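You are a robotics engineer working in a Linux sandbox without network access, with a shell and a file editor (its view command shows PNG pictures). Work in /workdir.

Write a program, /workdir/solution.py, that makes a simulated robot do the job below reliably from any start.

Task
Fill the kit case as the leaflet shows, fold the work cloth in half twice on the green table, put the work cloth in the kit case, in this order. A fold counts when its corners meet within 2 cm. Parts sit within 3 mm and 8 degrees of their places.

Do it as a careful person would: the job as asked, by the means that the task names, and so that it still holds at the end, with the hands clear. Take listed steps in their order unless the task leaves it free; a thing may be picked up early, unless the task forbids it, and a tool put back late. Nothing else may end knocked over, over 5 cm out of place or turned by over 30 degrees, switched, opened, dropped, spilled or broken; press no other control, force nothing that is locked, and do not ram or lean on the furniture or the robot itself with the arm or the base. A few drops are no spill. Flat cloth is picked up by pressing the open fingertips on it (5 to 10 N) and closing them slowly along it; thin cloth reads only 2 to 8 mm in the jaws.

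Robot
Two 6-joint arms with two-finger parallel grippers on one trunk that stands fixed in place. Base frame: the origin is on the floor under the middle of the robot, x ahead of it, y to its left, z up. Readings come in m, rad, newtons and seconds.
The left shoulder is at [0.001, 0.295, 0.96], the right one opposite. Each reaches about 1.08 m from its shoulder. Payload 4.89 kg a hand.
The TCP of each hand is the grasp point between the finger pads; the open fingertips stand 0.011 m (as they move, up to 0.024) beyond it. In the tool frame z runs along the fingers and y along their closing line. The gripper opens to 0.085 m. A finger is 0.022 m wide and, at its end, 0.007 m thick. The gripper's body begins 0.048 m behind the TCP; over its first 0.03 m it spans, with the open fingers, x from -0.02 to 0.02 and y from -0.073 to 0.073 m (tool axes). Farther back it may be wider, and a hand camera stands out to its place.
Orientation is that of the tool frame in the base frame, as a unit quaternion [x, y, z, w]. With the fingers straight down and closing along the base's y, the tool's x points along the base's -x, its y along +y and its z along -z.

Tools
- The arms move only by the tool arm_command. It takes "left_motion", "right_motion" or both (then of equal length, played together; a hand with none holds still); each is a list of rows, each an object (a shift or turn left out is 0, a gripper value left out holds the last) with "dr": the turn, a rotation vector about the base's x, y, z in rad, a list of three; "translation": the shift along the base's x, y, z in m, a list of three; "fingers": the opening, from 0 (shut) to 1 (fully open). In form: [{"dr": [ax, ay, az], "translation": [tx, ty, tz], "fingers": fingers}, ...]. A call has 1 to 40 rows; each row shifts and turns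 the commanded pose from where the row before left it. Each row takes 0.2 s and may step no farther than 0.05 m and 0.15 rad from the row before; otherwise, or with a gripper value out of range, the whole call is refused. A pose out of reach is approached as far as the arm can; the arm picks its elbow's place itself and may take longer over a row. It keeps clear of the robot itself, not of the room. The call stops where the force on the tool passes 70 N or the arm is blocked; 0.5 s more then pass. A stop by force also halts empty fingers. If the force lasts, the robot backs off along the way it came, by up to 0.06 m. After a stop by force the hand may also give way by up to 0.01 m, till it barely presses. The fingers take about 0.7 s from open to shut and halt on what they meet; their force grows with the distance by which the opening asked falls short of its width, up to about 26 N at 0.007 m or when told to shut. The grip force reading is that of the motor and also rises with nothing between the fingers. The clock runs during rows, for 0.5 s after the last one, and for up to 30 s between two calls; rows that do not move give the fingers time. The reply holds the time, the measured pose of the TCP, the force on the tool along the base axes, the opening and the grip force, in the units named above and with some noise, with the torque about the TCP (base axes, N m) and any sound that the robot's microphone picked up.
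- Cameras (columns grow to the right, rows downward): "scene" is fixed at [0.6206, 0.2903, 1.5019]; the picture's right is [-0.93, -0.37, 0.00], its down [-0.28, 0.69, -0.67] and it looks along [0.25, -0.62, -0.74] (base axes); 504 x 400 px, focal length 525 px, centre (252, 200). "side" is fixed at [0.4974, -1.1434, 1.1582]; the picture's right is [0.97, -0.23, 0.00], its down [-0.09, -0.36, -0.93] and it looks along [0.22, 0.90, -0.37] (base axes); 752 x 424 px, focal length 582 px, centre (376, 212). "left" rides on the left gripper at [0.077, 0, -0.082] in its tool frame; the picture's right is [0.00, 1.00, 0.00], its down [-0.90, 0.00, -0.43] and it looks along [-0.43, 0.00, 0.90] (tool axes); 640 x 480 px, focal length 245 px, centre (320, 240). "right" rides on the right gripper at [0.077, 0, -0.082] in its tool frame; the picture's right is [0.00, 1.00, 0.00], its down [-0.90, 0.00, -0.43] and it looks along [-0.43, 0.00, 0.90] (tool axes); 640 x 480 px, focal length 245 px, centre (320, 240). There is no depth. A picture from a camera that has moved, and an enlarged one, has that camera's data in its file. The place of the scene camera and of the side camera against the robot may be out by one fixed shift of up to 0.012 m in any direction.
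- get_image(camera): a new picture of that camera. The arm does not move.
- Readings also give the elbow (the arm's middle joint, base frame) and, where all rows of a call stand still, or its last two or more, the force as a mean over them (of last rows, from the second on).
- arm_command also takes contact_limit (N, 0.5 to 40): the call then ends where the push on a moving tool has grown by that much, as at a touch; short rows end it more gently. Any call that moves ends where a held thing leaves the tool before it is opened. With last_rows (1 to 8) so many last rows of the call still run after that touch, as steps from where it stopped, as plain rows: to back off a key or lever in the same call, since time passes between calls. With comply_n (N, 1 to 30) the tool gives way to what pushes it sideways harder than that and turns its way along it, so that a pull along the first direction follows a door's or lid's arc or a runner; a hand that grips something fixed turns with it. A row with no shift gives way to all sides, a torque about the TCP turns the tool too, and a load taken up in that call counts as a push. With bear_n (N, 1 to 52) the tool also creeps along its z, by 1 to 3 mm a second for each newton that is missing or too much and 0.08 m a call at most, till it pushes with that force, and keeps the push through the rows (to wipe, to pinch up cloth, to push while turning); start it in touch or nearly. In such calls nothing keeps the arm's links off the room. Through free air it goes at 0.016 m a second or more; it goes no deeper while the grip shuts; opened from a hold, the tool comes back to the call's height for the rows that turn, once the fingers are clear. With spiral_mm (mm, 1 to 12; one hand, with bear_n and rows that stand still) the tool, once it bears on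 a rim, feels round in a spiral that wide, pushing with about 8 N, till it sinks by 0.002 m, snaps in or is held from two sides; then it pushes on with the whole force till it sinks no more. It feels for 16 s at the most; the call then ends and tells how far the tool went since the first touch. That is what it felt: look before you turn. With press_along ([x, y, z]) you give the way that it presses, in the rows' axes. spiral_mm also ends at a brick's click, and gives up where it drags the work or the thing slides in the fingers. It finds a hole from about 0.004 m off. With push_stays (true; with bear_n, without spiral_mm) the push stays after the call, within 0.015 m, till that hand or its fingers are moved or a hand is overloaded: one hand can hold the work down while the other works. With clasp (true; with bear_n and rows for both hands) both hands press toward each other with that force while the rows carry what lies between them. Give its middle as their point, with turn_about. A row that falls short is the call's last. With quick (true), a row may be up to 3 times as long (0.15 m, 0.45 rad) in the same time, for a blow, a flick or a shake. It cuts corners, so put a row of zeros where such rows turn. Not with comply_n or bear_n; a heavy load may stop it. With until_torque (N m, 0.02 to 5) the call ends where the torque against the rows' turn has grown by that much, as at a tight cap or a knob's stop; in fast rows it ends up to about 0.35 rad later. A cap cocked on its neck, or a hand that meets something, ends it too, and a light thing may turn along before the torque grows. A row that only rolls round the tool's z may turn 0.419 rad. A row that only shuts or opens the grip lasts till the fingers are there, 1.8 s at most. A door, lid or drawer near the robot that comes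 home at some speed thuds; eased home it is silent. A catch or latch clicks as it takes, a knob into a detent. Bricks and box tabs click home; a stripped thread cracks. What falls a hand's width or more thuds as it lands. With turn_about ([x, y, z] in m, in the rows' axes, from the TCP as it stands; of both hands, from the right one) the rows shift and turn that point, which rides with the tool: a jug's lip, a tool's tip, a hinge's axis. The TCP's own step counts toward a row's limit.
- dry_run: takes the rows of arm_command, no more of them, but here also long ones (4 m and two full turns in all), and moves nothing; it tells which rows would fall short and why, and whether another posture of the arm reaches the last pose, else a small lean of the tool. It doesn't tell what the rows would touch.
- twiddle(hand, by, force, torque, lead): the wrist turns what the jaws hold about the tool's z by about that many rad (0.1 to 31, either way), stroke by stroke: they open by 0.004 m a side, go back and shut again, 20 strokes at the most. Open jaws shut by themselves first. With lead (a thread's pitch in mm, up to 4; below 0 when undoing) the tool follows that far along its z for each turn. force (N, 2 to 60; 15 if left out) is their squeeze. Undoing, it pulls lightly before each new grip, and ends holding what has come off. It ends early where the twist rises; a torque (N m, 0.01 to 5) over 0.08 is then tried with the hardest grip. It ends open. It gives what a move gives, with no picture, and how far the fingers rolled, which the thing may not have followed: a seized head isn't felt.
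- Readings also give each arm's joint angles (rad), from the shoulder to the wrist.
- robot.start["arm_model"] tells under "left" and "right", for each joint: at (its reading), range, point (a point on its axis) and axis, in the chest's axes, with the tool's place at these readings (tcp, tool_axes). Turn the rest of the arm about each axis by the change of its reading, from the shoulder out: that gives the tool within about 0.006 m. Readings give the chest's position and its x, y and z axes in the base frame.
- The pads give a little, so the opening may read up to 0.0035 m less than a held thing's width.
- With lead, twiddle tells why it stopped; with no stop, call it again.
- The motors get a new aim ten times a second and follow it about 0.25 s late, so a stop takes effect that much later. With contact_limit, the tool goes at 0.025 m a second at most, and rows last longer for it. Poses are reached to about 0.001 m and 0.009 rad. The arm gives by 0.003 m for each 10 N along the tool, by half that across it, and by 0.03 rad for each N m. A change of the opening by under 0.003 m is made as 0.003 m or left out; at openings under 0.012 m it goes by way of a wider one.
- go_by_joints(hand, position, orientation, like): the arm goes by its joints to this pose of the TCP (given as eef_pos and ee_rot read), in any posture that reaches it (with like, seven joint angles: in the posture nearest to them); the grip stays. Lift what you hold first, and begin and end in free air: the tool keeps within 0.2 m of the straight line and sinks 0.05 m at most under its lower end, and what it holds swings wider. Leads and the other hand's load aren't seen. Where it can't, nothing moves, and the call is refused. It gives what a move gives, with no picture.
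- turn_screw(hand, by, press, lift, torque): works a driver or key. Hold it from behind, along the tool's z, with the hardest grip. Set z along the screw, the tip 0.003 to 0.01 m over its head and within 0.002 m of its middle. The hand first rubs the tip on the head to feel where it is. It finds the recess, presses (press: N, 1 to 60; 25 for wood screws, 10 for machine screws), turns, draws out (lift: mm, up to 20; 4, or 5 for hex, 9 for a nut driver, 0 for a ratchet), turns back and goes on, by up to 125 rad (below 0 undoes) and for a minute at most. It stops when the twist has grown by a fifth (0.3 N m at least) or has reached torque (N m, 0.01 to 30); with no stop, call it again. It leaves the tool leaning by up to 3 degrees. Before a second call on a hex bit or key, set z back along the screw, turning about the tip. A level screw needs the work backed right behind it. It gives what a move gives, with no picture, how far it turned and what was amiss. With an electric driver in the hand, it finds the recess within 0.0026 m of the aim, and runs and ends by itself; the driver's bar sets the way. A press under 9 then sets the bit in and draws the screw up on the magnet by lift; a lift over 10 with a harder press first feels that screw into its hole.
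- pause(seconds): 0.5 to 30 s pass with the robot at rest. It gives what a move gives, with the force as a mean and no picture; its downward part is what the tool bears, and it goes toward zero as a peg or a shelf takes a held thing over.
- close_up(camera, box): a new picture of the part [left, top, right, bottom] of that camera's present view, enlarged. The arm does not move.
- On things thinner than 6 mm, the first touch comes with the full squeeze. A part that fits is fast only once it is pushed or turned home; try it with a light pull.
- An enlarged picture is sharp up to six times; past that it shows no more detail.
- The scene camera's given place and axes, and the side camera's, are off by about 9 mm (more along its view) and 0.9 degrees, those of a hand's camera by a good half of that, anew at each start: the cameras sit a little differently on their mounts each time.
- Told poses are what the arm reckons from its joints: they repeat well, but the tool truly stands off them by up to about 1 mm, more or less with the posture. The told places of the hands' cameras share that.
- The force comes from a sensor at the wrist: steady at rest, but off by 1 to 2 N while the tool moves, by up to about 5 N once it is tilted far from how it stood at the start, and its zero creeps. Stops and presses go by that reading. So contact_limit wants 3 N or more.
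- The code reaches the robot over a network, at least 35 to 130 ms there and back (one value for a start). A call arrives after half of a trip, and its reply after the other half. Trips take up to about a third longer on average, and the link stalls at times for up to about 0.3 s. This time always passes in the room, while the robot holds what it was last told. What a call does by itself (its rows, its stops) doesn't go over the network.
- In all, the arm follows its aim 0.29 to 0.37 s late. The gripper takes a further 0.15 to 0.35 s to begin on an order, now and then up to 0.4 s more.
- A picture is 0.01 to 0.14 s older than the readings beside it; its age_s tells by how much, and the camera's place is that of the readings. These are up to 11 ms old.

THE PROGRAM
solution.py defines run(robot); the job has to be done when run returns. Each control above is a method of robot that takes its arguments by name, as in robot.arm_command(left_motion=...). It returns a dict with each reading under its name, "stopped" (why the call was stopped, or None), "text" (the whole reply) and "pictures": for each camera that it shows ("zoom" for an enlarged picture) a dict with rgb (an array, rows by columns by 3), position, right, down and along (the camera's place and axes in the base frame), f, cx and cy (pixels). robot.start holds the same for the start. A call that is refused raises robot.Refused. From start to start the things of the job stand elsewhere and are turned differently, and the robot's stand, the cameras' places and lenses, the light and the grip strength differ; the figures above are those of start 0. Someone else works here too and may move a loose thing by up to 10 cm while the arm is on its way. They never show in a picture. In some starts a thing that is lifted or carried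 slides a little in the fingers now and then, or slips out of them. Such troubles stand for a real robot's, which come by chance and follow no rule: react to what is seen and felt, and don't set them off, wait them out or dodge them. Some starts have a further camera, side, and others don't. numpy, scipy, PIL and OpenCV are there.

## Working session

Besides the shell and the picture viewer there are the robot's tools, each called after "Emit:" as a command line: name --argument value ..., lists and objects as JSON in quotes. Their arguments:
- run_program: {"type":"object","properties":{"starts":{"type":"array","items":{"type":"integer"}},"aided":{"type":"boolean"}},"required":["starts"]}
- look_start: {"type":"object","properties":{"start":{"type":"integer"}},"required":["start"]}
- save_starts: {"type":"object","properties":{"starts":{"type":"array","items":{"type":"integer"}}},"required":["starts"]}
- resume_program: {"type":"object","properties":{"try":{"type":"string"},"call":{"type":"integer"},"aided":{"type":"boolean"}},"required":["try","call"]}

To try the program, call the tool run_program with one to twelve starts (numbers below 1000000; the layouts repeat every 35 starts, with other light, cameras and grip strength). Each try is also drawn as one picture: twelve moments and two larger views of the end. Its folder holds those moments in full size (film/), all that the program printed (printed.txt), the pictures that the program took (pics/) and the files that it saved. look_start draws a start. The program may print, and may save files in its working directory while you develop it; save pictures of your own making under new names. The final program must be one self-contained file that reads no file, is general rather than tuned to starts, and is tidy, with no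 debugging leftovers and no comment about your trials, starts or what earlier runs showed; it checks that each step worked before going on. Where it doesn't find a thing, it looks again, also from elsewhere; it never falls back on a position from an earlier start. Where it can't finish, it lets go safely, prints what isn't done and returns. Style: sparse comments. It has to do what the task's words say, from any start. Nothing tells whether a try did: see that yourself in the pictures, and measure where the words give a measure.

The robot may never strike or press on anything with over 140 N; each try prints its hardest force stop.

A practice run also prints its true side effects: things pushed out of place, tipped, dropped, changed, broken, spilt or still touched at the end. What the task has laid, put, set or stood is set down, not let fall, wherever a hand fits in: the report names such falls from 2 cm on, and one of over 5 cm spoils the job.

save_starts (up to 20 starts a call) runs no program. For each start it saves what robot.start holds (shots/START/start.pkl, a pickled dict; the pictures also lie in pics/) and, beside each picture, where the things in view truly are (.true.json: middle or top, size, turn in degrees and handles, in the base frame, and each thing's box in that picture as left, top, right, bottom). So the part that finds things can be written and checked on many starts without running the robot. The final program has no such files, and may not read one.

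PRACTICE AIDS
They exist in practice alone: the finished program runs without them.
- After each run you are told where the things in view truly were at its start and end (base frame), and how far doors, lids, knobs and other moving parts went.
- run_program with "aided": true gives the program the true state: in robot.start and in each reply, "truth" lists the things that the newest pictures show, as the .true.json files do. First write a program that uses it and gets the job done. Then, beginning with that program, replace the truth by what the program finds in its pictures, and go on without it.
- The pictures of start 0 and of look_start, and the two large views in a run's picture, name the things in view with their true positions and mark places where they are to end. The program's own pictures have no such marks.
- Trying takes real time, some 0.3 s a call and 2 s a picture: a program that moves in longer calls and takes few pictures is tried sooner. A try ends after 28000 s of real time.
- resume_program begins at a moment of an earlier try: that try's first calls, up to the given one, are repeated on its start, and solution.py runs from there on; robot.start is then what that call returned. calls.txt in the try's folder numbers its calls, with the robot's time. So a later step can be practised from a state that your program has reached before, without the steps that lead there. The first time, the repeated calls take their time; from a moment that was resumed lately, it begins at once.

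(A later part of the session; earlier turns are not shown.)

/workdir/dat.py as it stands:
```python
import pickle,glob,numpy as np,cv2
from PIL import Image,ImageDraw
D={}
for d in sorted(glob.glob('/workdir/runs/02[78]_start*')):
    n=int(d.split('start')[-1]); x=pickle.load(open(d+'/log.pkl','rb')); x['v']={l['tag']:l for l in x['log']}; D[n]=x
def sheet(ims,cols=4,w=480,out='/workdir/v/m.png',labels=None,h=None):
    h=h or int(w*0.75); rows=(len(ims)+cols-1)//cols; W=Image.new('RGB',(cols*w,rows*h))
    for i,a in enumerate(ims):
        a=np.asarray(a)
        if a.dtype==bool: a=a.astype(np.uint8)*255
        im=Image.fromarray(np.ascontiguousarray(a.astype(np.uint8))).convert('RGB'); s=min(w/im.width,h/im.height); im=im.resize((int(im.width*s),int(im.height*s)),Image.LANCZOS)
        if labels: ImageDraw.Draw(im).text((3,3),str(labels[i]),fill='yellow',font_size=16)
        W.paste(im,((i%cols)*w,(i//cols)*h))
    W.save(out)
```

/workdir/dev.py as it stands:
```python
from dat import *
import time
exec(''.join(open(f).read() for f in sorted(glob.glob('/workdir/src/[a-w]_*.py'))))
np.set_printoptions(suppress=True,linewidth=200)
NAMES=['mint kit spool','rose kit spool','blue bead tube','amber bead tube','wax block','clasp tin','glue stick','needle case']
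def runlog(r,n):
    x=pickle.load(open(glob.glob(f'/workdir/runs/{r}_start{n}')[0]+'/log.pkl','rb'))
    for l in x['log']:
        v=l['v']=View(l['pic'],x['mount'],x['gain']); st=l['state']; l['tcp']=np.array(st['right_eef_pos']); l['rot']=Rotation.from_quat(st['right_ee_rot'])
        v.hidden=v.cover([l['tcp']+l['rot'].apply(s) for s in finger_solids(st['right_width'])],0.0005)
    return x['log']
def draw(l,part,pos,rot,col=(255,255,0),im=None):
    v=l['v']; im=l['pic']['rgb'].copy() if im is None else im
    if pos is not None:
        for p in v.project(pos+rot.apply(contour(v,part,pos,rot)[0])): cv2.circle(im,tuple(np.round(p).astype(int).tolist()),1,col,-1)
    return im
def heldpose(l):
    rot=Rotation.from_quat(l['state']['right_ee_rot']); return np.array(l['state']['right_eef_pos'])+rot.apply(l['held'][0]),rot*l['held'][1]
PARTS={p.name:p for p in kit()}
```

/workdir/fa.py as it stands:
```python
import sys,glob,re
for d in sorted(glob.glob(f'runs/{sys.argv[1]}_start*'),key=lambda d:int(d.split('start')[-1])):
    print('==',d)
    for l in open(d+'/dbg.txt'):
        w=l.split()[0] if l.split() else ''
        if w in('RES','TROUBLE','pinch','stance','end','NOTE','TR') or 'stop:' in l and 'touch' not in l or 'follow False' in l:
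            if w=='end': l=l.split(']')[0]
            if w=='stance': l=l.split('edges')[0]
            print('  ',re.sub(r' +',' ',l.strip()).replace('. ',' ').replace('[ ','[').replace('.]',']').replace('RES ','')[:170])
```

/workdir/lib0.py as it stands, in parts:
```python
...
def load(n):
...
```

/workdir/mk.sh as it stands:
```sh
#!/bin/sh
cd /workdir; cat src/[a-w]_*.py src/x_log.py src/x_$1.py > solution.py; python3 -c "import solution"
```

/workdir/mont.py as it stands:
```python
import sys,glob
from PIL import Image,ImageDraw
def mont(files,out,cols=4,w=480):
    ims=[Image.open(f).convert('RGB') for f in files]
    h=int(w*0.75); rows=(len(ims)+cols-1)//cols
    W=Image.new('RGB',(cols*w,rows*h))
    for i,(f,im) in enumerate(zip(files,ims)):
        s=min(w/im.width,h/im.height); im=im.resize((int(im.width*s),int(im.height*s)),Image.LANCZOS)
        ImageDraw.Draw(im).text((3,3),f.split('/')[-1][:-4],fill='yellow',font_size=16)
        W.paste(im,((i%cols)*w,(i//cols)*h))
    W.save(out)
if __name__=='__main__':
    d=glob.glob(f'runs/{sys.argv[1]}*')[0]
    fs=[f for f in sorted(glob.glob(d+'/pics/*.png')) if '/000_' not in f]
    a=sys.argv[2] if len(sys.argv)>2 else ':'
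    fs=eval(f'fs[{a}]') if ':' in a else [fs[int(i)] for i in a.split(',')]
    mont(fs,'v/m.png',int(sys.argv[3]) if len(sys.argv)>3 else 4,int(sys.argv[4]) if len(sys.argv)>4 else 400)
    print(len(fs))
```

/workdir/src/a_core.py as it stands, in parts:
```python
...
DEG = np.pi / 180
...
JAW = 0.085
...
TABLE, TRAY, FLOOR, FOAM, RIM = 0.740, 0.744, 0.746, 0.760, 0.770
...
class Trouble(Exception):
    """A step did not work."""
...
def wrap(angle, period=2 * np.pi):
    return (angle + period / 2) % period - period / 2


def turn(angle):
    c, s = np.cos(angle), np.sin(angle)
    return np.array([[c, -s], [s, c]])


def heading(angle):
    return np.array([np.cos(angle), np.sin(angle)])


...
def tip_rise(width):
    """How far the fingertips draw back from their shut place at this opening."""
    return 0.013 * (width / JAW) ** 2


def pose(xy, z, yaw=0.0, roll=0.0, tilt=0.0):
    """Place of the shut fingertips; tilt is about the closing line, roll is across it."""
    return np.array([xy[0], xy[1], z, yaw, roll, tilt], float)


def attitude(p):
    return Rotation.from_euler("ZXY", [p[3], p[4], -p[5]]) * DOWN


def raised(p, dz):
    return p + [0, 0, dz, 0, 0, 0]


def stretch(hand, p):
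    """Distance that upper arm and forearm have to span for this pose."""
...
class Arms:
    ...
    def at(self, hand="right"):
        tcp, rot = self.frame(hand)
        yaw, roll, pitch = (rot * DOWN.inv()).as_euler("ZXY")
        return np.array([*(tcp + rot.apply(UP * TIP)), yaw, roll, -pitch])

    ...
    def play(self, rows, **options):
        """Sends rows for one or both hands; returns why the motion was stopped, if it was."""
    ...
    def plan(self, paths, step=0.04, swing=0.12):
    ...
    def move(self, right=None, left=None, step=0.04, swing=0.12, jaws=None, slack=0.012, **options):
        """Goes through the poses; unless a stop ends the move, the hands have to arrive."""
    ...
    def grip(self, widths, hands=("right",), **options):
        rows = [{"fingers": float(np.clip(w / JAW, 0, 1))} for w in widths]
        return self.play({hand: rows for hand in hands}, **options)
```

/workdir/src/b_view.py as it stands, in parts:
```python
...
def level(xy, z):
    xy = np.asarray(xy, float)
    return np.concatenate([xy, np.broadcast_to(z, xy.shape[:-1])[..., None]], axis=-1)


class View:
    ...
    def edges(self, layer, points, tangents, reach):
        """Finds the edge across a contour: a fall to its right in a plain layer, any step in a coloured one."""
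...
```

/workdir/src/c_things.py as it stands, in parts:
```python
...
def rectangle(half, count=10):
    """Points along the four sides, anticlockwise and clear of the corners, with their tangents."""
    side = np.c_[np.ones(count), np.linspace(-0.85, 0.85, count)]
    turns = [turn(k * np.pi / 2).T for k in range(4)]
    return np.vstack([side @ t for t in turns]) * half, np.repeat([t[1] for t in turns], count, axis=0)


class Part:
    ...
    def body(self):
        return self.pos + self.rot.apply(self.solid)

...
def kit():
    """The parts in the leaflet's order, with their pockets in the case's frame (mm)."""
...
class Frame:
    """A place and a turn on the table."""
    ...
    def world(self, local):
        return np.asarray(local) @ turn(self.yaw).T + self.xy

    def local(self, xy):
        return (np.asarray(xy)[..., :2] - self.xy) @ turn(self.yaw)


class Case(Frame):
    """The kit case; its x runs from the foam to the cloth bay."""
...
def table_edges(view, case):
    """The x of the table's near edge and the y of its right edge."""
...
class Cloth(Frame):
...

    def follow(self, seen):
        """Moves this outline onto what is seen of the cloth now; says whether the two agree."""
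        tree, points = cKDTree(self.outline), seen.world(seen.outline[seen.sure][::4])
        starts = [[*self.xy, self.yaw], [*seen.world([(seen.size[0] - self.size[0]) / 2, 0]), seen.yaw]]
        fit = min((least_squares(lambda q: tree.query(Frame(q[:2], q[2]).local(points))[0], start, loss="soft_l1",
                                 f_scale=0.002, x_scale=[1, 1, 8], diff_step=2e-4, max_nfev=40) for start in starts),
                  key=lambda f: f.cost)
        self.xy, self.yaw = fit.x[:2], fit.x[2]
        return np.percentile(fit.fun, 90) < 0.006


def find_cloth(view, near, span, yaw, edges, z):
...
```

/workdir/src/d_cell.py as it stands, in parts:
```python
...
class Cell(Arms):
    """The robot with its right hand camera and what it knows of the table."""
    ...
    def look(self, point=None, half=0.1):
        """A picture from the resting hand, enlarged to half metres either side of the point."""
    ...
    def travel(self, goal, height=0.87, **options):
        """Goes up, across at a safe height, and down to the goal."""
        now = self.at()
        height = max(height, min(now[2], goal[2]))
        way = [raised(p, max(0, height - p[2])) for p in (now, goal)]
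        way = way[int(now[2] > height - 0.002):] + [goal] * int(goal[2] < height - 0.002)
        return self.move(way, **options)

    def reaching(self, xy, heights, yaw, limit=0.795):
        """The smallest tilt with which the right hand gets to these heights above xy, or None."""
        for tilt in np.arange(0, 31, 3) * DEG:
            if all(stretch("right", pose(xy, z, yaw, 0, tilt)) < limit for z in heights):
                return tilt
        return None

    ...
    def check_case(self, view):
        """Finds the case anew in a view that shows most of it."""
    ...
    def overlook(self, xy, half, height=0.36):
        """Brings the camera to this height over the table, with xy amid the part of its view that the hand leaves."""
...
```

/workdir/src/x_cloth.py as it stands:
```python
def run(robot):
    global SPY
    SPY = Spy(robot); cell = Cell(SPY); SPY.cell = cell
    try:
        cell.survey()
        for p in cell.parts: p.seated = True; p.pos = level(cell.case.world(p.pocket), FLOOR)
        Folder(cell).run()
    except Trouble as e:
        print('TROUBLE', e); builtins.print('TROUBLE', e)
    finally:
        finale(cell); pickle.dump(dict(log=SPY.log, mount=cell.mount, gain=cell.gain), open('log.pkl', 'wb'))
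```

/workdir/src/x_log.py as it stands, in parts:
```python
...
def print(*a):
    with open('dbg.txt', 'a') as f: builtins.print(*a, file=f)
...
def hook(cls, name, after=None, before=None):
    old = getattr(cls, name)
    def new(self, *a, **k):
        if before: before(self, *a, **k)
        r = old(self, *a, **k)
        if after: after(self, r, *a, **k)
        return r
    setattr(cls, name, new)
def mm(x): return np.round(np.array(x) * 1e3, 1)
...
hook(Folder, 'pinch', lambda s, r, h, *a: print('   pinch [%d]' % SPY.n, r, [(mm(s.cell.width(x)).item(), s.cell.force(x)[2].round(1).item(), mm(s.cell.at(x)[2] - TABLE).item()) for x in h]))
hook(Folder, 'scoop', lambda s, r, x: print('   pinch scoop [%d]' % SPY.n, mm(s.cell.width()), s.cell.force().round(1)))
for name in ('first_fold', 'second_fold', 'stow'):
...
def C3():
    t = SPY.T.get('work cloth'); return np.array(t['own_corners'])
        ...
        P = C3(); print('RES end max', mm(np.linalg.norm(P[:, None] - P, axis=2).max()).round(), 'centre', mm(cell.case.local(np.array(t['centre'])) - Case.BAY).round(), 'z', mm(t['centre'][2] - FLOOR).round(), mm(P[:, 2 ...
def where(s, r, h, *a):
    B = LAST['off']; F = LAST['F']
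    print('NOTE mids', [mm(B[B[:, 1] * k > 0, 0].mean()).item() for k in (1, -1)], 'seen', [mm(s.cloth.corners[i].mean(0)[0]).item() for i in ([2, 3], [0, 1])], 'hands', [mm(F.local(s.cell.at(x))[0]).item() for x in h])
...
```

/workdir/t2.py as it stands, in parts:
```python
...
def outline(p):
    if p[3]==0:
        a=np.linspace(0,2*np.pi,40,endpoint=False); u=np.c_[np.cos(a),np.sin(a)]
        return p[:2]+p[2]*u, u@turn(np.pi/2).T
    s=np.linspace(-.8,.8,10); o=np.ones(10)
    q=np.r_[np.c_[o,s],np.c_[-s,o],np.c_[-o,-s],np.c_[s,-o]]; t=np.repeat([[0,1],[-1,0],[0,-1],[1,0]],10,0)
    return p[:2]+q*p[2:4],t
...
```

```bash
cd /workdir; python3 fa.py 050 | grep -v stop: | cut -c1-200; python3 - <<'EOF'
from mont import *
import glob
f=[f for f in sorted(glob.glob(f'runs/050_start3/pics/*left.png')) if '/000_' not in f]
mont(f[:8],'v/m.png',4,400)
EOF
```

```text
== runs/050_start3
   stance [0.705 -0.424] 0 lean 25 0 0.055
   35 0.03 air 0.095 len [262 262] pre [9 -1 -11 -1] w [0.0, 2.4] off -4 -1 e [4 -0] y [-6 -4]
   35 0.03 air 0.095 len [258 261] pre [13 -1 -12 -2] w [1.6, 1.9] off 0 -1 e [4 0] y [-9 -9]
   35 0.03 air 0.095 len [258 260] pre [18 -2 -13 -2] w [1.6, 1.9] off 4 -1 e [14 0] y [-13 -12]
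   35 0.03 air 0.095 len [257 261] pre [18 -1 -11 -1] w [0.0, 1.9] off 8 -1 e [-13 2] y [3 2]
   35 0.03 air 0.095 len [257 260] pre [15 -3 -9 -4] w [1.6, 2.4] off -2 -5 e [13 -2] y [-13 -13]
   35 0.03 air 0.095 len [255 260] pre [24 -3 -20 -3] w [2.9, 2.4] off 2 2 e [6 -12] y [-16 -16]
   35 0.03 press 0.095 len [254 256] pre [9 -1 -12 0] w [2.4, 1.9] off -4 -1 e [-20 -5] y [-6 -4]
   35 0.03 press 0.095 len [256 256] pre [13 1 -13 -1] w [2.4, 1.9] off 0 -1 e [-18 3] y [-1 -0]
   35 0.03 press 0.095 len [256 259] pre [17 -2 -14 -3] w [1.9, 1.9] off 4 -1 e [-9 3] y [-5 -4]
   35 0.03 press 0.095 len [256 259] pre [13 0 -12 0] w [3.2, 2.4] off 8 -1 e [-46 2] y [7 13]
   35 0.04 air 0.05 len [251 260] pre [13 2 -20 -1] w [1.9, 2.4] off -4 -1 e [-7 -4] y [-4 -3]
   35 0.04 air 0.05 len [254 260] pre [13 1 -20 -2] w [1.6, 1.9] off 0 -1 e [-8 -3] y [-2 -2]
   35 0.04 air 0.05 len [256 259] pre [16 2 -22 -3] w [1.6, 2.4] off 4 -1 e [-4 10] y [2 2]
   35 0.04 air 0.05 len [253 260] pre [11 4 -20 -3] w [1.6, 2.4] off 8 -1 e [-27 9] y [14 14]
```

View /workdir/v/m.png

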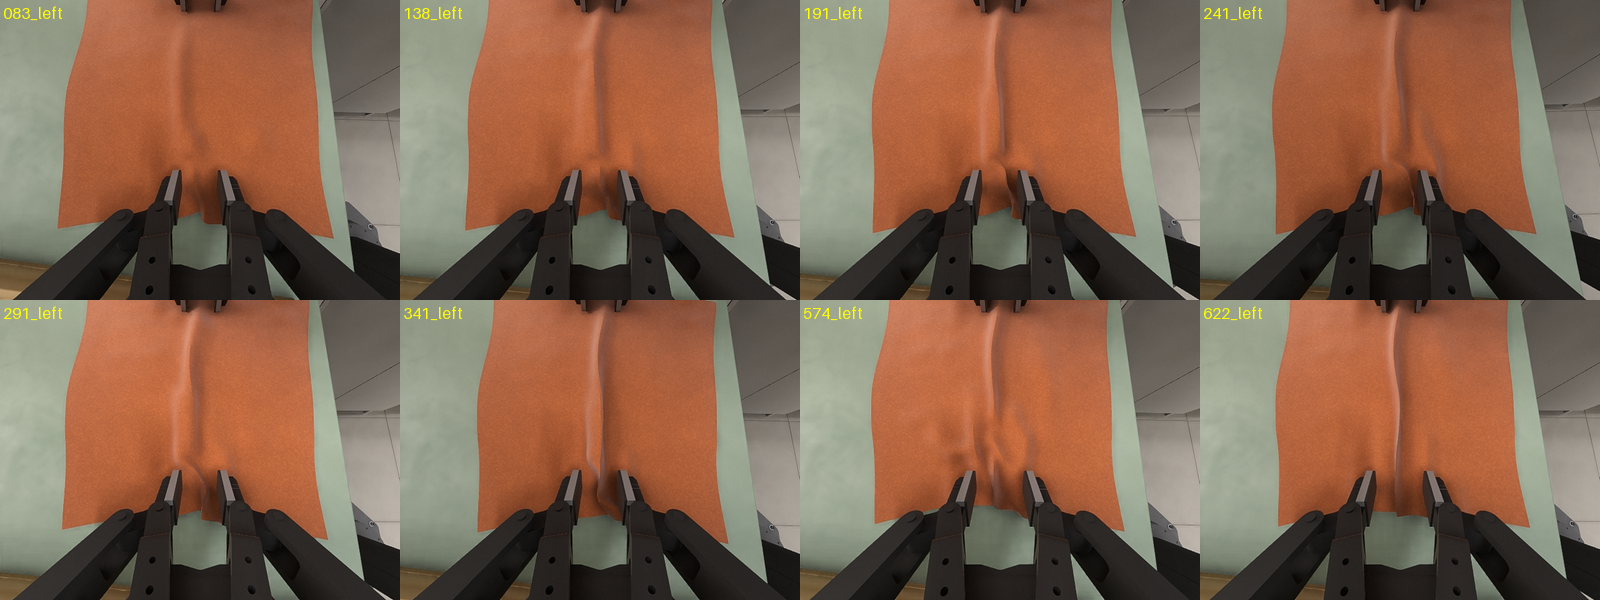

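```bash
cd /workdir; cat > t20.py <<'EOF'
from dev import *
import json
def lower(x,edge,out,z,roll,tilt,width=0.06):
    p = pose((x, edge - out), TABLE + z, 0, roll * DEG, tilt*DEG)
    p[:3] += attitude(p).apply([0, width / 2, tip_rise(width)]); return p
for edge in (-0.595,-0.645,-0.695,-0.745):
    for tilt in (0,10,20):
        xs=[x for x in np.arange(0.6,0.95,0.01) if max(stretch('right',lower(x,edge,*q,tilt)) for q in ((0.055,0.03,42),(0.05,-0.03,47),(0.012,-0.028,50)))<0.795]
        print(edge,tilt,round(max(xs),2),end=' | ')
    print()
for n in range(35):
    T={}
    for f in glob.glob(f'shots/{n}/pics/*.true.json'):
        for t in json.load(open(f))['things']: T[t['name']+('_top' if 'top' in t else '')]=t
    tb=T['green table_top']; near=tb['top'][0]-0.33; right=tb['top'][1]-0.6
    c=T['kit case']
    o=[(k[:8],(np.array(t['centre'])-[near,right,0]).round(2).tolist()) for k,t in T.items() if 'centre' in t and t['centre'][1]<right+0.03]
    print(n,round(near,2),round(right,3),'case',round(c['centre'][0]-near,2),round(c['centre'][1]-right,2),c['yaw']+90,o)
EOF
python3 t20.py
```

```text
-0.595 0 0.85 | -0.595 10 0.91 | -0.595 20 0.94 | 
-0.645 0 0.82 | -0.645 10 0.88 | -0.645 20 0.93 | 
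-0.695 0 0.79 | -0.695 10 0.85 | -0.695 20 0.9 | 
-0.745 0 0.75 | -0.745 10 0.81 | -0.745 20 0.87 | 
0 0.57 -0.745 case 0.22 0.44 5.0 []
1 0.57 -0.695 case 0.21 0.43 -6.0 []
2 0.57 -0.595 case 0.22 0.44 5.0 [('calculat', [-0.12, -0.14, 0.81])]
3 0.57 -0.595 case 0.22 0.44 -5.0 [('calculat', [-0.12, -0.14, 0.81]), ('rubber s', [-0.09, -0.26, 0.84])]
4 0.57 -0.595 case 0.18 0.45 -2.0 [('calculat', [-0.12, -0.14, 0.81])]
5 0.57 -0.645 case 0.18 0.44 -5.0 []
6 0.57 -0.645 case 0.22 0.43 -8.0 [('calculat', [-0.12, -0.14, 0.81])]
7 0.57 -0.695 case 0.19 0.45 0.0 []
8 0.57 -0.595 case 0.21 0.45 0.0 [('calculat', [-0.12, -0.14, 0.81])]
9 0.57 -0.645 case 0.22 0.45 2.0 [('calculat', [-0.12, -0.14, 0.81])]
10 0.57 -0.595 case 0.21 0.45 -3.0 []
11 0.57 -0.595 case 0.21 0.44 1.0 [('calculat', [-0.12, -0.14, 0.81])]
12 0.57 -0.595 case 0.18 0.44 -3.0 [('calculat', [-0.12, -0.14, 0.81])]
13 0.57 -0.595 case 0.18 0.46 -1.0 []
14 0.62 -0.645 case 0.22 0.43 -5.0 []
15 0.57 -0.595 case 0.2 0.44 -5.0 []
16 0.62 -0.645 case 0.2 0.45 -3.0 [('calculat', [-0.12, -0.14, 0.81])]
17 0.57 -0.645 case 0.21 0.44 1.0 []
18 0.62 -0.645 case 0.21 0.45 2.0 []
19 0.57 -0.745 case 0.18 0.45 -3.0 []
20 0.57 -0.695 case 0.18 0.43 -1.0 []
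21 0.57 -0.595 case 0.22 0.45 -1.0 [('calculat', [-0.12, -0.14, 0.81])]
22 0.57 -0.595 case 0.19 0.44 3.0 []
23 0.57 -0.595 case 0.2 0.45 2.0 []
24 0.57 -0.645 case 0.17 0.46 -2.0 []
25 0.57 -0.595 case 0.19 0.45 -5.0 []
26 0.57 -0.595 case 0.2 0.44 3.0 []
27 0.57 -0.645 case 0.2 0.45 2.0 []
28 0.57 -0.645 case 0.22 0.44 0.0 [('calculat', [-0.12, -0.14, 0.81])]
29 0.57 -0.745 case 0.19 0.44 -3.0 []
30 0.57 -0.695 case 0.21 0.43 -2.0 [('calculat', [-0.12, -0.14, 0.81])]
31 0.57 -0.695 case 0.22 0.46 0.0 [('calculat', [-0.12, -0.14, 0.81])]
32 0.57 -0.595 case 0.21 0.44 -3.0 [('calculat', [-0.12, -0.14, 0.81]), ('rubber s', [-0.09, -0.26, 0.84])]
33 0.62 -0.645 case 0.19 0.44 -9.0 []
34 0.62 -0.695 case 0.19 0.43 -4.0 []
```

```bash
cd /workdir; cp -r src old/src_ctx4 2>/dev/null; python3 - <<'EOF'
s=open('src/c_things.py').read()
s=s.replace('''    def follow(self, seen):''','''    def halfway(self, y):
        """The point midway between the two edges, which are wavy, at this y."""
        x = self.outline[np.abs(self.outline[:, 1] - y) < 0.012, 0]
        return np.array([(x[x > 0].mean() + x[x < 0].mean()) / 2, y])

    def follow(self, seen):''')
open('src/c_things.py','w').write(s)
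EOF
cat > src/f_fold.py <<'EOF'


def hand_gap(p, width, obstacles):
    """Least distance to the points from the gripper's thin linkage, its core, the box on its back and its camera."""
    x, y, z = attitude(p).inv().apply(obstacles - p[:3]).T
    finger = width / 2 + 0.013
    links = np.interp(-z, [0.04, 0.046, 0.1, 0.125], [finger, finger + 0.017, 0.069, 0.038])
    core = [np.interp(-z, [0.04, 0.06, 0.12, 0.125], half)
            for half in ([0.011, 0.02, 0.02, 0.038], [finger, finger, 0.03, 0.038])]
    solids = ([abs(x) - 0.0135, abs(y) - links, z], [abs(x) - core[0], abs(y) - core[1], z],
              [abs(x + 0.042) - 0.012, abs(y) - 0.02, abs(z + 0.127) - 0.021],
              [abs(x - 0.075) - 0.028, abs(y) - 0.024, abs(z + 0.115) - 0.022])
    return min(np.max(gaps, axis=0).min() for gaps in solids)


class Stance:
    """The hands' poses for the first fold; far is where the cloth's ends are to land, in the cloth's frame."""

    SPOTS = {"left": 0.102, "right": -0.102}
    BIAS = {"left": 0.0, "right": -0.002}
    LIFT = [(-0.01, 0.14, 35), (0, 0.13, 40)]
    LAY = [(-0.01, 0.105, 40), (-0.06, 0.08, 45), (-0.11, 0.045, 50), (-0.14, 0.022, 50)]
    LEAVE = [(-0.17, 0.04, 45), (-0.18, 0.10, 30), (-0.17, 0.15, 20)]

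    def __init__(self, frame, lean, more, far):
        self.frame, self.lean, self.more, self.far = frame, lean, more, far

    def hands(self, x, z, roll):
        """Both hands on a line across the cloth, each with its lower fingertip corner over its spot."""
        leans = self.lean + self.more * np.clip((z - 0.03) / 0.07, 0, 1), 0.0
        return {hand: pose(self.frame.world((self.far + x, spot - 0.011 * np.cos(t) * np.sign(t))),
                           TABLE + z + 0.011 * np.sin(t), self.frame.yaw + np.pi / 2, -roll * DEG, -t)
                for (hand, spot), t in zip(self.SPOTS.items(), leans)}

    def path(self, points):
        return {hand: [self.hands(*p)[hand] for p in points] for hand in self.SPOTS}

    def centre_on(self, cloth):
        left, right = (cloth.world(cloth.halfway(y) + [self.BIAS[hand], 0]) for hand, y in self.SPOTS.items())
        self.frame = Frame((left + right) / 2, -np.arctan2(*(left - right)))


class Folder:
    """Folds the cloth twice and lays it in the bay."""

    PINCH, SCOOP = 0.03, 0.06
    APPROACH = [(0.055, 0.03, 42), (0.05, -0.03, 47), (0.012, -0.028, 50), (0.006, 0.004, 50)]
    ARC = [(-0.95, 0.035, 47), (-0.7, 0.062, 25), (-0.2, 0.072, -5), (0.35, 0.058, -35), (0.75, 0.035, -45),
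           (1, 0.018, -45)]
    DRAPE = [(0.085, 0.125), (0.078, 0.1), (0.052, 0.075), (0.022, 0.045), (0, 0.022)]

    def __init__(self, cell):
        self.cell = cell
        self.cloth, self.edges = None, None

    def run(self):
        self.survey()
        self.lay_out()
        self.first_fold()
        self.lay_out()
        self.second_fold()
        self.lay_out()
        self.stow()

    def survey(self):
        cell = self.cell
        for aside, height in ((-0.2, 0.42), (-0.3, 0.44), (-0.1, 0.4)):
            view = cell.overlook(cell.case.world((-0.02, aside)), 0.6, height)
            self.edges = table_edges(view, cell.case)
            if self.edges is not None and cell.check_case(view):
                self.cloth = find_cloth(view, cell.case.world((0, -0.3)), 0.4, 0.0, self.edges, TABLE + 0.002)
                if self.cloth:
                    return
        raise Trouble("the cloth was not found")

    def see(self):
        """The cloth as it shows from above, in a frame turned about as it is thought to be."""
        xy, best = self.cloth.xy, None
        for half, height in ((0.27, 0.36), (0.4, 0.42), (0.55, 0.44)):
            view = self.cell.overlook(np.maximum(xy, self.edges + 0.1), half, height)
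            seen = find_cloth(view, xy, half, self.cloth.yaw, self.edges, TABLE + 0.002)
            if seen:
                xy, best = seen.xy, seen
                if np.all((seen.world(seen.outline[~seen.sure]) - self.edges).min(axis=1) < 0.006):
                    break
        if not best:
            raise Trouble("the cloth was lost from sight")
        return best

    def obstacles(self):
        rim = self.cell.case.world(rectangle(Case.HALF, 60)[0])
        return np.vstack([level(rim, RIM)] + [part.body() for part in self.cell.parts])

    def shove(self, goal, spot=(0, 0)):
        """Presses the open fingers on that spot of the cloth and slides it into the given frame."""
        cell, frames = self.cell, (self.cloth, goal)
        twist = np.pi / 2 * np.round((self.cloth.yaw + goal.yaw) / np.pi)
        tilts = [cell.reaching(f.world(spot), (TABLE, TABLE + 0.06), f.yaw - twist) for f in frames]
        if None in tilts:
            raise Trouble("the cloth is out of reach")
        z = TABLE + 0.011 * np.sin(max(tilts)) - tip_rise(JAW)
        start, end = (pose(f.world(spot), z, f.yaw - twist, 0, max(tilts)) for f in frames)
        cell.travel(raised(start, 0.025), jaws=JAW)
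        self.touch("right", start)
        rows = cell.plan({"right": [raised(end, cell.at()[2] - z)]}, 0.015, 0.08)["right"]
        cell.play({"right": [{"translation": [0, 0, 0]}] * 2 + rows}, bear_n=4, press_along=[0, 0, -1])
        cell.move(raised(cell.at(), 0.06))
        self.cloth.xy, self.cloth.yaw = goal.xy, goal.yaw

    def touch(self, hand, goal):
        if not self.cell.move(**{hand: raised(goal, -0.012)}, contact_limit=3.5):
            raise Trouble("the table was not felt under the cloth")

    def bring(self, goal, spot=(0, 0)):
        """Slides the cloth until it is seen to lie in this frame."""
        for _ in range(4):
            if np.abs(goal.local(self.cloth.xy)).max() < 0.005 and abs(self.cloth.yaw - goal.yaw) < 2.5 * DEG:
                return
            self.shove(goal, spot)
            if not self.cloth.follow(self.see()):
                self.lay_out()
        raise Trouble("the cloth could not be slid into place")

    def lay_out(self):
        """Brings the cloth wholly on the table and takes its outline."""
        for _ in range(4):
            self.cloth = self.see()
            if self.cloth.whole:
                return
            middle = self.edges[0] + 0.2, (self.obstacles()[:, 1].min() + self.edges[1]) / 2
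            self.shove(Frame(middle, self.cloth.yaw - wrap(self.cloth.yaw, np.pi / 2)))
        raise Trouble("the cloth could not be laid out")

    def stance(self):
        """Where to fold: the left hand has to reach over the case, for which the cloth may hang over the edge."""
        case, obstacles, options = self.cell.case, self.obstacles(), []
        for hang, yaw, gap in product(np.arange(0, 0.101, 0.02), (0.0, np.clip(case.yaw, -0.15, 0.15)),
                                      (0.012, 0.022, 0.035, 0.05)):
            frame = Frame((self.edges[0] + 0.135 - hang, case.xy[1] - 0.2), yaw)
            beside = frame.local(obstacles)
            frame.xy = frame.world((0, beside[beside[:, 0] < 0.16, 1].min() - gap - 0.13))
            far = max(0.055, self.edges[0] + 0.14 - frame.xy[0])
            over = self.edges[1] + 0.02 - frame.world((0, Stance.SPOTS["right"]))[1]
            for lean, more in product(np.arange(25, 46, 5) * DEG, (0, 10 * DEG)):
                stance = Stance(frame, lean, more, far)
                poses = [stance.hands(*p)["left"] for p in ((-far, 0, 0), *Stance.LIFT, *Stance.LAY[::3])]
                excess = max(stretch("left", p) for p in poses) - 0.803
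                room = min(hand_gap(p, self.PINCH, obstacles) for p in (poses[0], poses[-1]))
                flaws = sum(max(0, v) for v in (excess, 0.008 - room, over))
                options.append((hang / 0.08 + (lean + more / 2) / (20 * DEG) - 4 * gap + 200 * flaws, stance))
        return min(options, key=lambda o: o[0])[1]

    def sharpen(self):
        """Measures the cloth from close by; says whether it still lies as it did."""
        cell, cloth = self.cell, self.cloth
        before = cloth.xy
        cell.travel(pose(cloth.world((0, 0.07)), TABLE + 0.1, cloth.yaw + np.pi / 2), jaws=self.PINCH)
        seen = find_cloth(cell.look(), cloth.xy, 0.2, cloth.yaw, self.edges, TABLE + 0.0015)
        return bool(seen) and cloth.follow(seen) and np.linalg.norm(cloth.xy - before) < 0.006

    def first_fold(self):
        """Both hands pinch the midline, lift it until the halves hang together and lay it towards the robot."""
        cell = self.cell
        stance = self.stance()
        goal, far, lean = stance.frame, stance.far, stance.lean
        self.bring(goal, (max(-0.025, self.edges[0] + 0.035 - min(goal.xy[0], self.cloth.xy[0])), 0))
        if not self.sharpen():
            raise Trouble("sharpen")
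        cloth = self.cloth
        stance.centre_on(cloth)
        down = stance.hands(-far, 0, 0)
        cell.move(down["right"] + [0, -0.03, 0.12, 0, 0, 0])
        cell.move(left=[pose((0.45, 0.0), 1.0, 0, 0, -lean / 2), down["left"] + [-0.05, 0.05, 0.2, -0.5, 0, 0]],
                  jaws=self.PINCH)
        cell.move(**stance.path([(-far, 0.08, 0), (-far, 0.012, 0)]))
        cell.move(**stance.path([(-far, 0.006, 0)]))
        for hand in down:
            self.touch(hand, raised(down[hand], -tip_rise(self.PINCH)))
        self.pinch(("left", "right"), self.PINCH, 7)
        cell.move(**stance.path([(-far, 0.06, 10), *Stance.LIFT]), step=0.02)
        cell.move(**stance.path(Stance.LAY), step=0.012)
        self.release(("left", "right"), -1, 4)
        cell.move(**stance.path(Stance.LEAVE), step=0.015)
        cell.move(left=[pose((0.5, -0.1), 1.0, 1.0, 0, -lean / 2), Cell.PARK],
                  right=[pose(cell.at()[:2], 0.92, 0.9), pose(cell.at()[:2] + [0.05, 0], 0.98)], jaws=JAW)
        cloth.xy, cloth.yaw = cloth.world((far - 0.09, 0)), cloth.yaw + np.pi / 2

    def pinch(self, hands, opening, force):
        widths = [opening] * 2 + list(np.linspace(opening, 0, 9)) + [0] * 4
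        if self.cell.grip(widths, hands, bear_n=force, press_along=[0, 0, -1]):
            self.cell.grip([0] * 5, hands, bear_n=force, press_along=[0, 0, -1])

    def release(self, hands, upper, steps):
        """Opens the leaning fingers while the lower one stays where it is."""
        shift = attitude(self.cell.at()).apply([0, 0.003 * upper, 0]).tolist()
        rows = [{"fingers": 0.1 * (k + 1), "translation": shift} for k in range(steps)]
        self.cell.play({hand: rows + [{"fingers": 0.1 * steps}] * 2 for hand in hands})

    def beside(self, x, tilt, out, z, roll, width=SCOOP):
        """The pose with the lower fingertip this far out from the table's side and above its top."""
        p = pose((x, self.edges[1] - out), TABLE + z, 0, roll * DEG, tilt)
        p[:3] += attitude(p).apply([0, width / 2, tip_rise(width)])
        return p

    def reaches(self, x, tilt):
        return all(stretch("right", self.beside(x, tilt, *p)) < 0.79 for p in self.APPROACH)

    def scoop(self, x, tilt=0.0):
        """Takes what juts over the table's side by its faces, the lower finger coming up from below."""
        cell = self.cell
        way = [self.beside(x, tilt, *p) for p in self.APPROACH]
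        cell.travel(way[0], jaws=self.SCOOP)
        cell.move(way[1:], step=0.01)
        widths = np.linspace(self.SCOOP, 0.004, 9)[1:]
        rows = cell.plan({"right": [self.beside(x, tilt, *self.APPROACH[-1], w) for w in widths]})["right"]
        if cell.play({"right": [{**row, "fingers": w / JAW} for row, w in zip(rows, widths)] + [{"fingers": 0}] * 3}):
            cell.move(self.beside(x, tilt, *self.APPROACH[-1], widths[-1]), jaws=0)

    def withdraw(self, side):
        p, way = self.cell.at(), side * heading(self.cell.at()[3] + np.pi / 2)
        self.cell.move([p + [*way * 0.03, 0.016, 0, 0, 0], p + [*way * 0.042, 0.06, 0, side * 20 * DEG, 0]], step=0.012)

    def berth(self):
        """The x for the second fold, and the hand's tilt, that keep the hand in reach and clear of the case."""
        obstacles, options = self.obstacles(), []
        for x, tilt in product(self.edges[0] + np.arange(0.14, 0.281, 0.02), np.arange(0, 21, 5) * DEG):
            if self.reaches(x + 0.012, tilt):
                ends = [pose((x, self.edges[1] + y), TABLE + z, 0, -45 * DEG, tilt) for y, z in ((0.23, 0.02), (0.255, 0.04))]
                room = min(hand_gap(p, 0.026, obstacles) for p in ends)
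                options.append((min(room, 0.02) - 0.03 * tilt - 0.02 * abs(x - self.edges[0] - 0.22), x, tilt, room))
        if not options:
            raise Trouble("the table's side is out of reach")
        self.room = max(options)[3]
        return max(options)[1:3]

    def second_fold(self):
        """The right hand takes the strip's end at the table's side and carries it over to the other end."""
        cell = self.cell
        x, tilt = self.berth()
        self.bring(Frame((x, self.edges[1] + self.cloth.size[0] / 2 - 0.028), np.pi / 2))
        cloth = self.cloth
        self.scoop(cloth.world((cloth.corners[0] + cloth.corners[3]) / 2)[0], tilt)
        start = cloth.local(cell.at())
        middle = (cloth.corners[0, 0] + cloth.corners[1, 0]) / 2
        radius = middle - start[0] - 0.005
        cell.move([pose(cloth.world((middle + radius * u, start[1])), TABLE + z, cloth.yaw - np.pi / 2, roll * DEG, tilt)
                   for u, z, roll in self.ARC], step=0.012)
        self.release(("right",), -1, 3)
        self.withdraw(1)
        cloth.xy = cloth.world((0.065, 0))

    def stow(self):
        """Takes the packet by its four open corners, and drapes it into the bay."""
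        cell = self.cell
        x = next((x for x in self.edges[0] + np.arange(0.2, 0.1, -0.01) if self.reaches(x, 0.0)), self.edges[0] + 0.1)
        self.bring(Frame((x + 0.01, self.edges[1] + self.cloth.size[0] / 2 - 0.032), -np.pi / 2))
        cloth = self.cloth
        self.scoop(cloth.world((cloth.size[0] / 2, -0.015))[0])
        p = cell.at()
        cell.move([p + [0, y, z, 0, -roll * DEG, 0] for y, z, roll in ((0.005, 0.035, 5), (0.04, 0.1, 25), (0.08, 0.165, 30))],
                  step=0.015)
        way = [pose(cell.case.world(Case.BAY + [-0.015, y - 0.032]), FLOOR + z, cell.case.yaw, 45 * DEG) for y, z in self.DRAPE]
        cell.move(raised(way[0], 0.04), step=0.02)
        view = cell.look(level(cell.case.xy, FOAM), 0.3)
        cell.check_case(view)
        cell.move(way, step=0.012)
        self.release(("right",), 1, 3)
        self.withdraw(-1)
        cell.overlook(cell.case.world(Case.BAY), 0.2, 0.3)
EOF
python3 - <<'EOF'
s=open('/workdir/src/x_log.py').read()
s=s.replace("hook(Folder, 'scoop', lambda s, r, x: print(","hook(Folder, 'scoop', lambda s, r, x, *a: print(")
a=s.index('def where(')
s=s[:a]+'''def where(s, *a):
    if 'work cloth' not in SPY.T: return
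    C = C3()[:, :2]; d = C[3] - C[2]; yaw = -np.arctan2(*d) - np.arctan2(2.0, 260); F = Frame((C[2] + C[3]) / 2 - turn(yaw) @ [0.1313, -0.001], yaw)
    if abs(yaw) < 0.5: print('NOTE hands', [mm(F.local(s.cell.at(x))).tolist() for x in ('left', 'right')], 'bias', mm(Stance.BIAS['left']), Stance.SPOTS['left'])
hook(Folder, 'pinch', None, where)
hook(Folder, 'berth', lambda s, r: print('NOTE berth', round(r[0] - s.edges[0], 2), round(r[1] / DEG), mm(s.room)))
'''
open('/workdir/src/x_log.py','w').write(s)
s=open('/workdir/src/x_cloth.py').read()
s=s.replace("    try:\n","    rng = np.random.default_rng(); Stance.BIAS['left'] = rng.uniform(-0.003, 0.005)\n    try:\n",1)
open('/workdir/src/x_cloth.py','w').write(s)
EOF
./mk.sh cloth
```

```text
(no output)
```

Emit:
run_program --starts '[0]' --aided true

```text
start 0: the program ran to its end; ended at 207 s after 96 calls; force stops 0; side effects: none; picture: runs/051_start0/film.png
truly, at the start (base frame, m): kit case middle [0.79, -0.303, 0.755], turned -85.0 degrees; amber bead tube middle [0.814, -0.135, 0.772], turned -90.0 degrees; rose kit spool middle [0.75, -0.135, 0.766], turned -90.0 degrees; mint kit spool middle [0.815, -0.069, 0.766], turned -90.0 degrees; blue bead tube middle [0.751, -0.069, 0.772], turned -90.0 degrees; clasp tin middle [0.678, -0.133, 0.759], turned -90.0 degrees; needle case middle [0.872, -0.135, 0.77], turned -90.0 degrees; glue stick middle [0.873, -0.069, 0.775], turned -90.0 degrees; wax block middle [0.679, -0.066, 0.76], turned 0.0 degrees; work cloth middle [0.831, -0.6, 0.741], its own corners [[0.685, -0.477, 0.741], [0.706, -0.736, 0.741], [0.968, -0.719, 0.741], [0.947, -0.46, 0.741]], 100% lying open; green table top [0.9, -0.145, 0.74], turned -90.0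 degrees; kit case top [0.854, -0.297, 0.746], turned -85.0 degrees; teal t-shirt middle [0.757, 0.217, 0.762], its own corners (two of the hem, then the upper outer ends) [[0.706, 0.21, 0.745], [0.725, 0.219, 0.742], [0.795, 0.16, 0.741], [0.673, 0.295, 0.741]], the middle of its top edge [0.805, 0.261, 0.742], 23% lying open; goods tray middle [0.769, -0.102, 0.746], turned -90.0 degrees
truly, at the end (base frame, m): kit case middle [0.79, -0.303, 0.755], turned -85.0 degrees; amber bead tube middle [0.814, -0.135, 0.772], turned -90.0 degrees; rose kit spool middle [0.75, -0.135, 0.766], turned -90.0 degrees; mint kit spool middle [0.815, -0.069, 0.766], turned -90.0 degrees; blue bead tube middle [0.751, -0.069, 0.772], turned -90.0 degrees; clasp tin middle [0.678, -0.133, 0.759], turned -90.0 degrees; needle case middle [0.872, -0.135, 0.77], turned -90.0 degrees; glue stick middle [0.873, -0.069, 0.775], turned -90.0 degrees; wax block middle [0.679, -0.066, 0.76], turned 0.0 degrees; work cloth middle [0.856, -0.295, 0.751], its own corners [[0.797, -0.363, 0.747], [0.796, -0.36, 0.752], [0.799, -0.361, 0.751], [0.806, -0.363, 0.749]], 27% lying open; green table top [0.9, -0.145, 0.74], turned -90.0 degrees; kit case top [0.854, -0.297, 0.746], turned -85.0 degrees; kit leaflet middle [1.09, -0.18, 0.873], turned -91.0 degrees; goods tray middle [0.769, -0.102, 0.746], turned -90.0 degrees; teal t-shirt middle [0.757, 0.217, 0.762], its own corners (two of the hem, then the upper outer ends) [[0.706, 0.21, 0.745], [0.725, 0.219, 0.742], [0.795, 0.16, 0.741], [0.673, 0.295, 0.741]], the middle of its top edge [0.805, 0.261, 0.742], 23% lying open
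```

```bash
cd /workdir; python3 fa.py 051; tail -4 runs/051_start0/dbg.txt
```

```text
== runs/051_start0
   stance [0.609 -0.562] 5 lean 40 10 0.099
   NOTE hands [[3.9, 93.7], [-0.2, -101.7]] bias 1.8 0.102
   pinch [44] None [(2.0, 7.0, 8.0), (2.0, 6.8, 1.2)]
   fold1 L [-9 -0] R [0 1] mid [40 -4] size [259 116] 299
   NOTE berth 0.14 0 3.9
   pinch scoop [69] 2.5 [0.4 0.2 0.8]
   fold2 [2 -2] max 9.0 mid [3 -64] moved [0 0] size [125 131] 167
   pinch scoop [86] 5.3 [1.2 1.8 2.3]
   end max 11.0 centre [2 1] z 5.0 [1 6 5 3]
   truth pairs [3, 6, 7, 7, 9, 9] [[56, -66, -5], [57, -65, 2], [58, -63, 0], [56, -57, -3]]
   pinch scoop [86] 5.3 [1.2 1.8 2.3]
   case True [-1.4 -0.6] 0.27
RES end max 11.0 centre [2. 1.] z 5.0 [1. 6. 5. 3.]
```

```bash
cd /workdir; cat > t21.py <<'EOF'
from dev import *
import json
class C: pass
for n in (0,1,2,6,14,19,20,30,33,34):
    T={}
    for f in glob.glob(f'shots/{n}/pics/*.true.json'):
        for t in json.load(open(f))['things']: T[t['name']+('_top' if 'top' in t else '')]=t
    tb=T['green table_top']; c=T['kit case']; cell=C(); cell.case=Case(c['centre'][:2],(c['yaw']+90)*DEG); cell.parts=kit()
    for p in cell.parts: p.pos=level(cell.case.world(p.pocket),FLOOR)
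    f=Folder(cell); f.edges=np.array([tb['top'][0]-0.33,tb['top'][1]-0.6]); ob=f.obstacles(); out=[]
    for roll in (45,38,30):
        row=[]
        for dx in (0.14,0.18,0.22,0.26):
            x=f.edges[0]+dx; tilt=next((t for t in np.arange(0,21,5)*DEG if f.reaches(x+0.012,t)),None)
            row.append(None if tilt is None else int(1e3*min(hand_gap(pose((x,f.edges[1]+y),TABLE+z,0,-roll*DEG,tilt),0.026,ob) for y,z in ((0.23,0.02),(0.255,0.04)))))
        out.append(row)
    print(n,out)
EOF
python3 t21.py
```

```text
0 [[0, -7, 6, 4], [6, 5, 15, 16], [18, 18, 20, 29]]
1 [[-8, 4, 3, 1], [4, 14, 15, 13], [16, 18, 28, 26]]
2 [[-2, -5, 7, 9], [5, 4, 21, 23], [16, 16, 34, 37]]
6 [[-5, 6, 5, 4], [8, 10, 17, 16], [23, 23, 30, 28]]
14 [[-6, 1, 4, 2], [6, 7, 18, 15], [19, 19, 27, 28]]
19 [[0, 10, 8, 5], [12, 25, 22, 17], [29, 31, 38, 32]]
20 [[0, 6, 5, 4], [5, 19, 18, 16], [16, 33, 32, 30]]
30 [[-7, 6, 6, 4], [5, 13, 19, 17], [18, 18, 33, 30]]
33 [[0, 6, 5, 2], [10, 19, 18, 14], [27, 32, 32, 28]]
34 [[-4, 5, 2, 0], [6, 19, 15, 12], [18, 27, 28, 25]]
```

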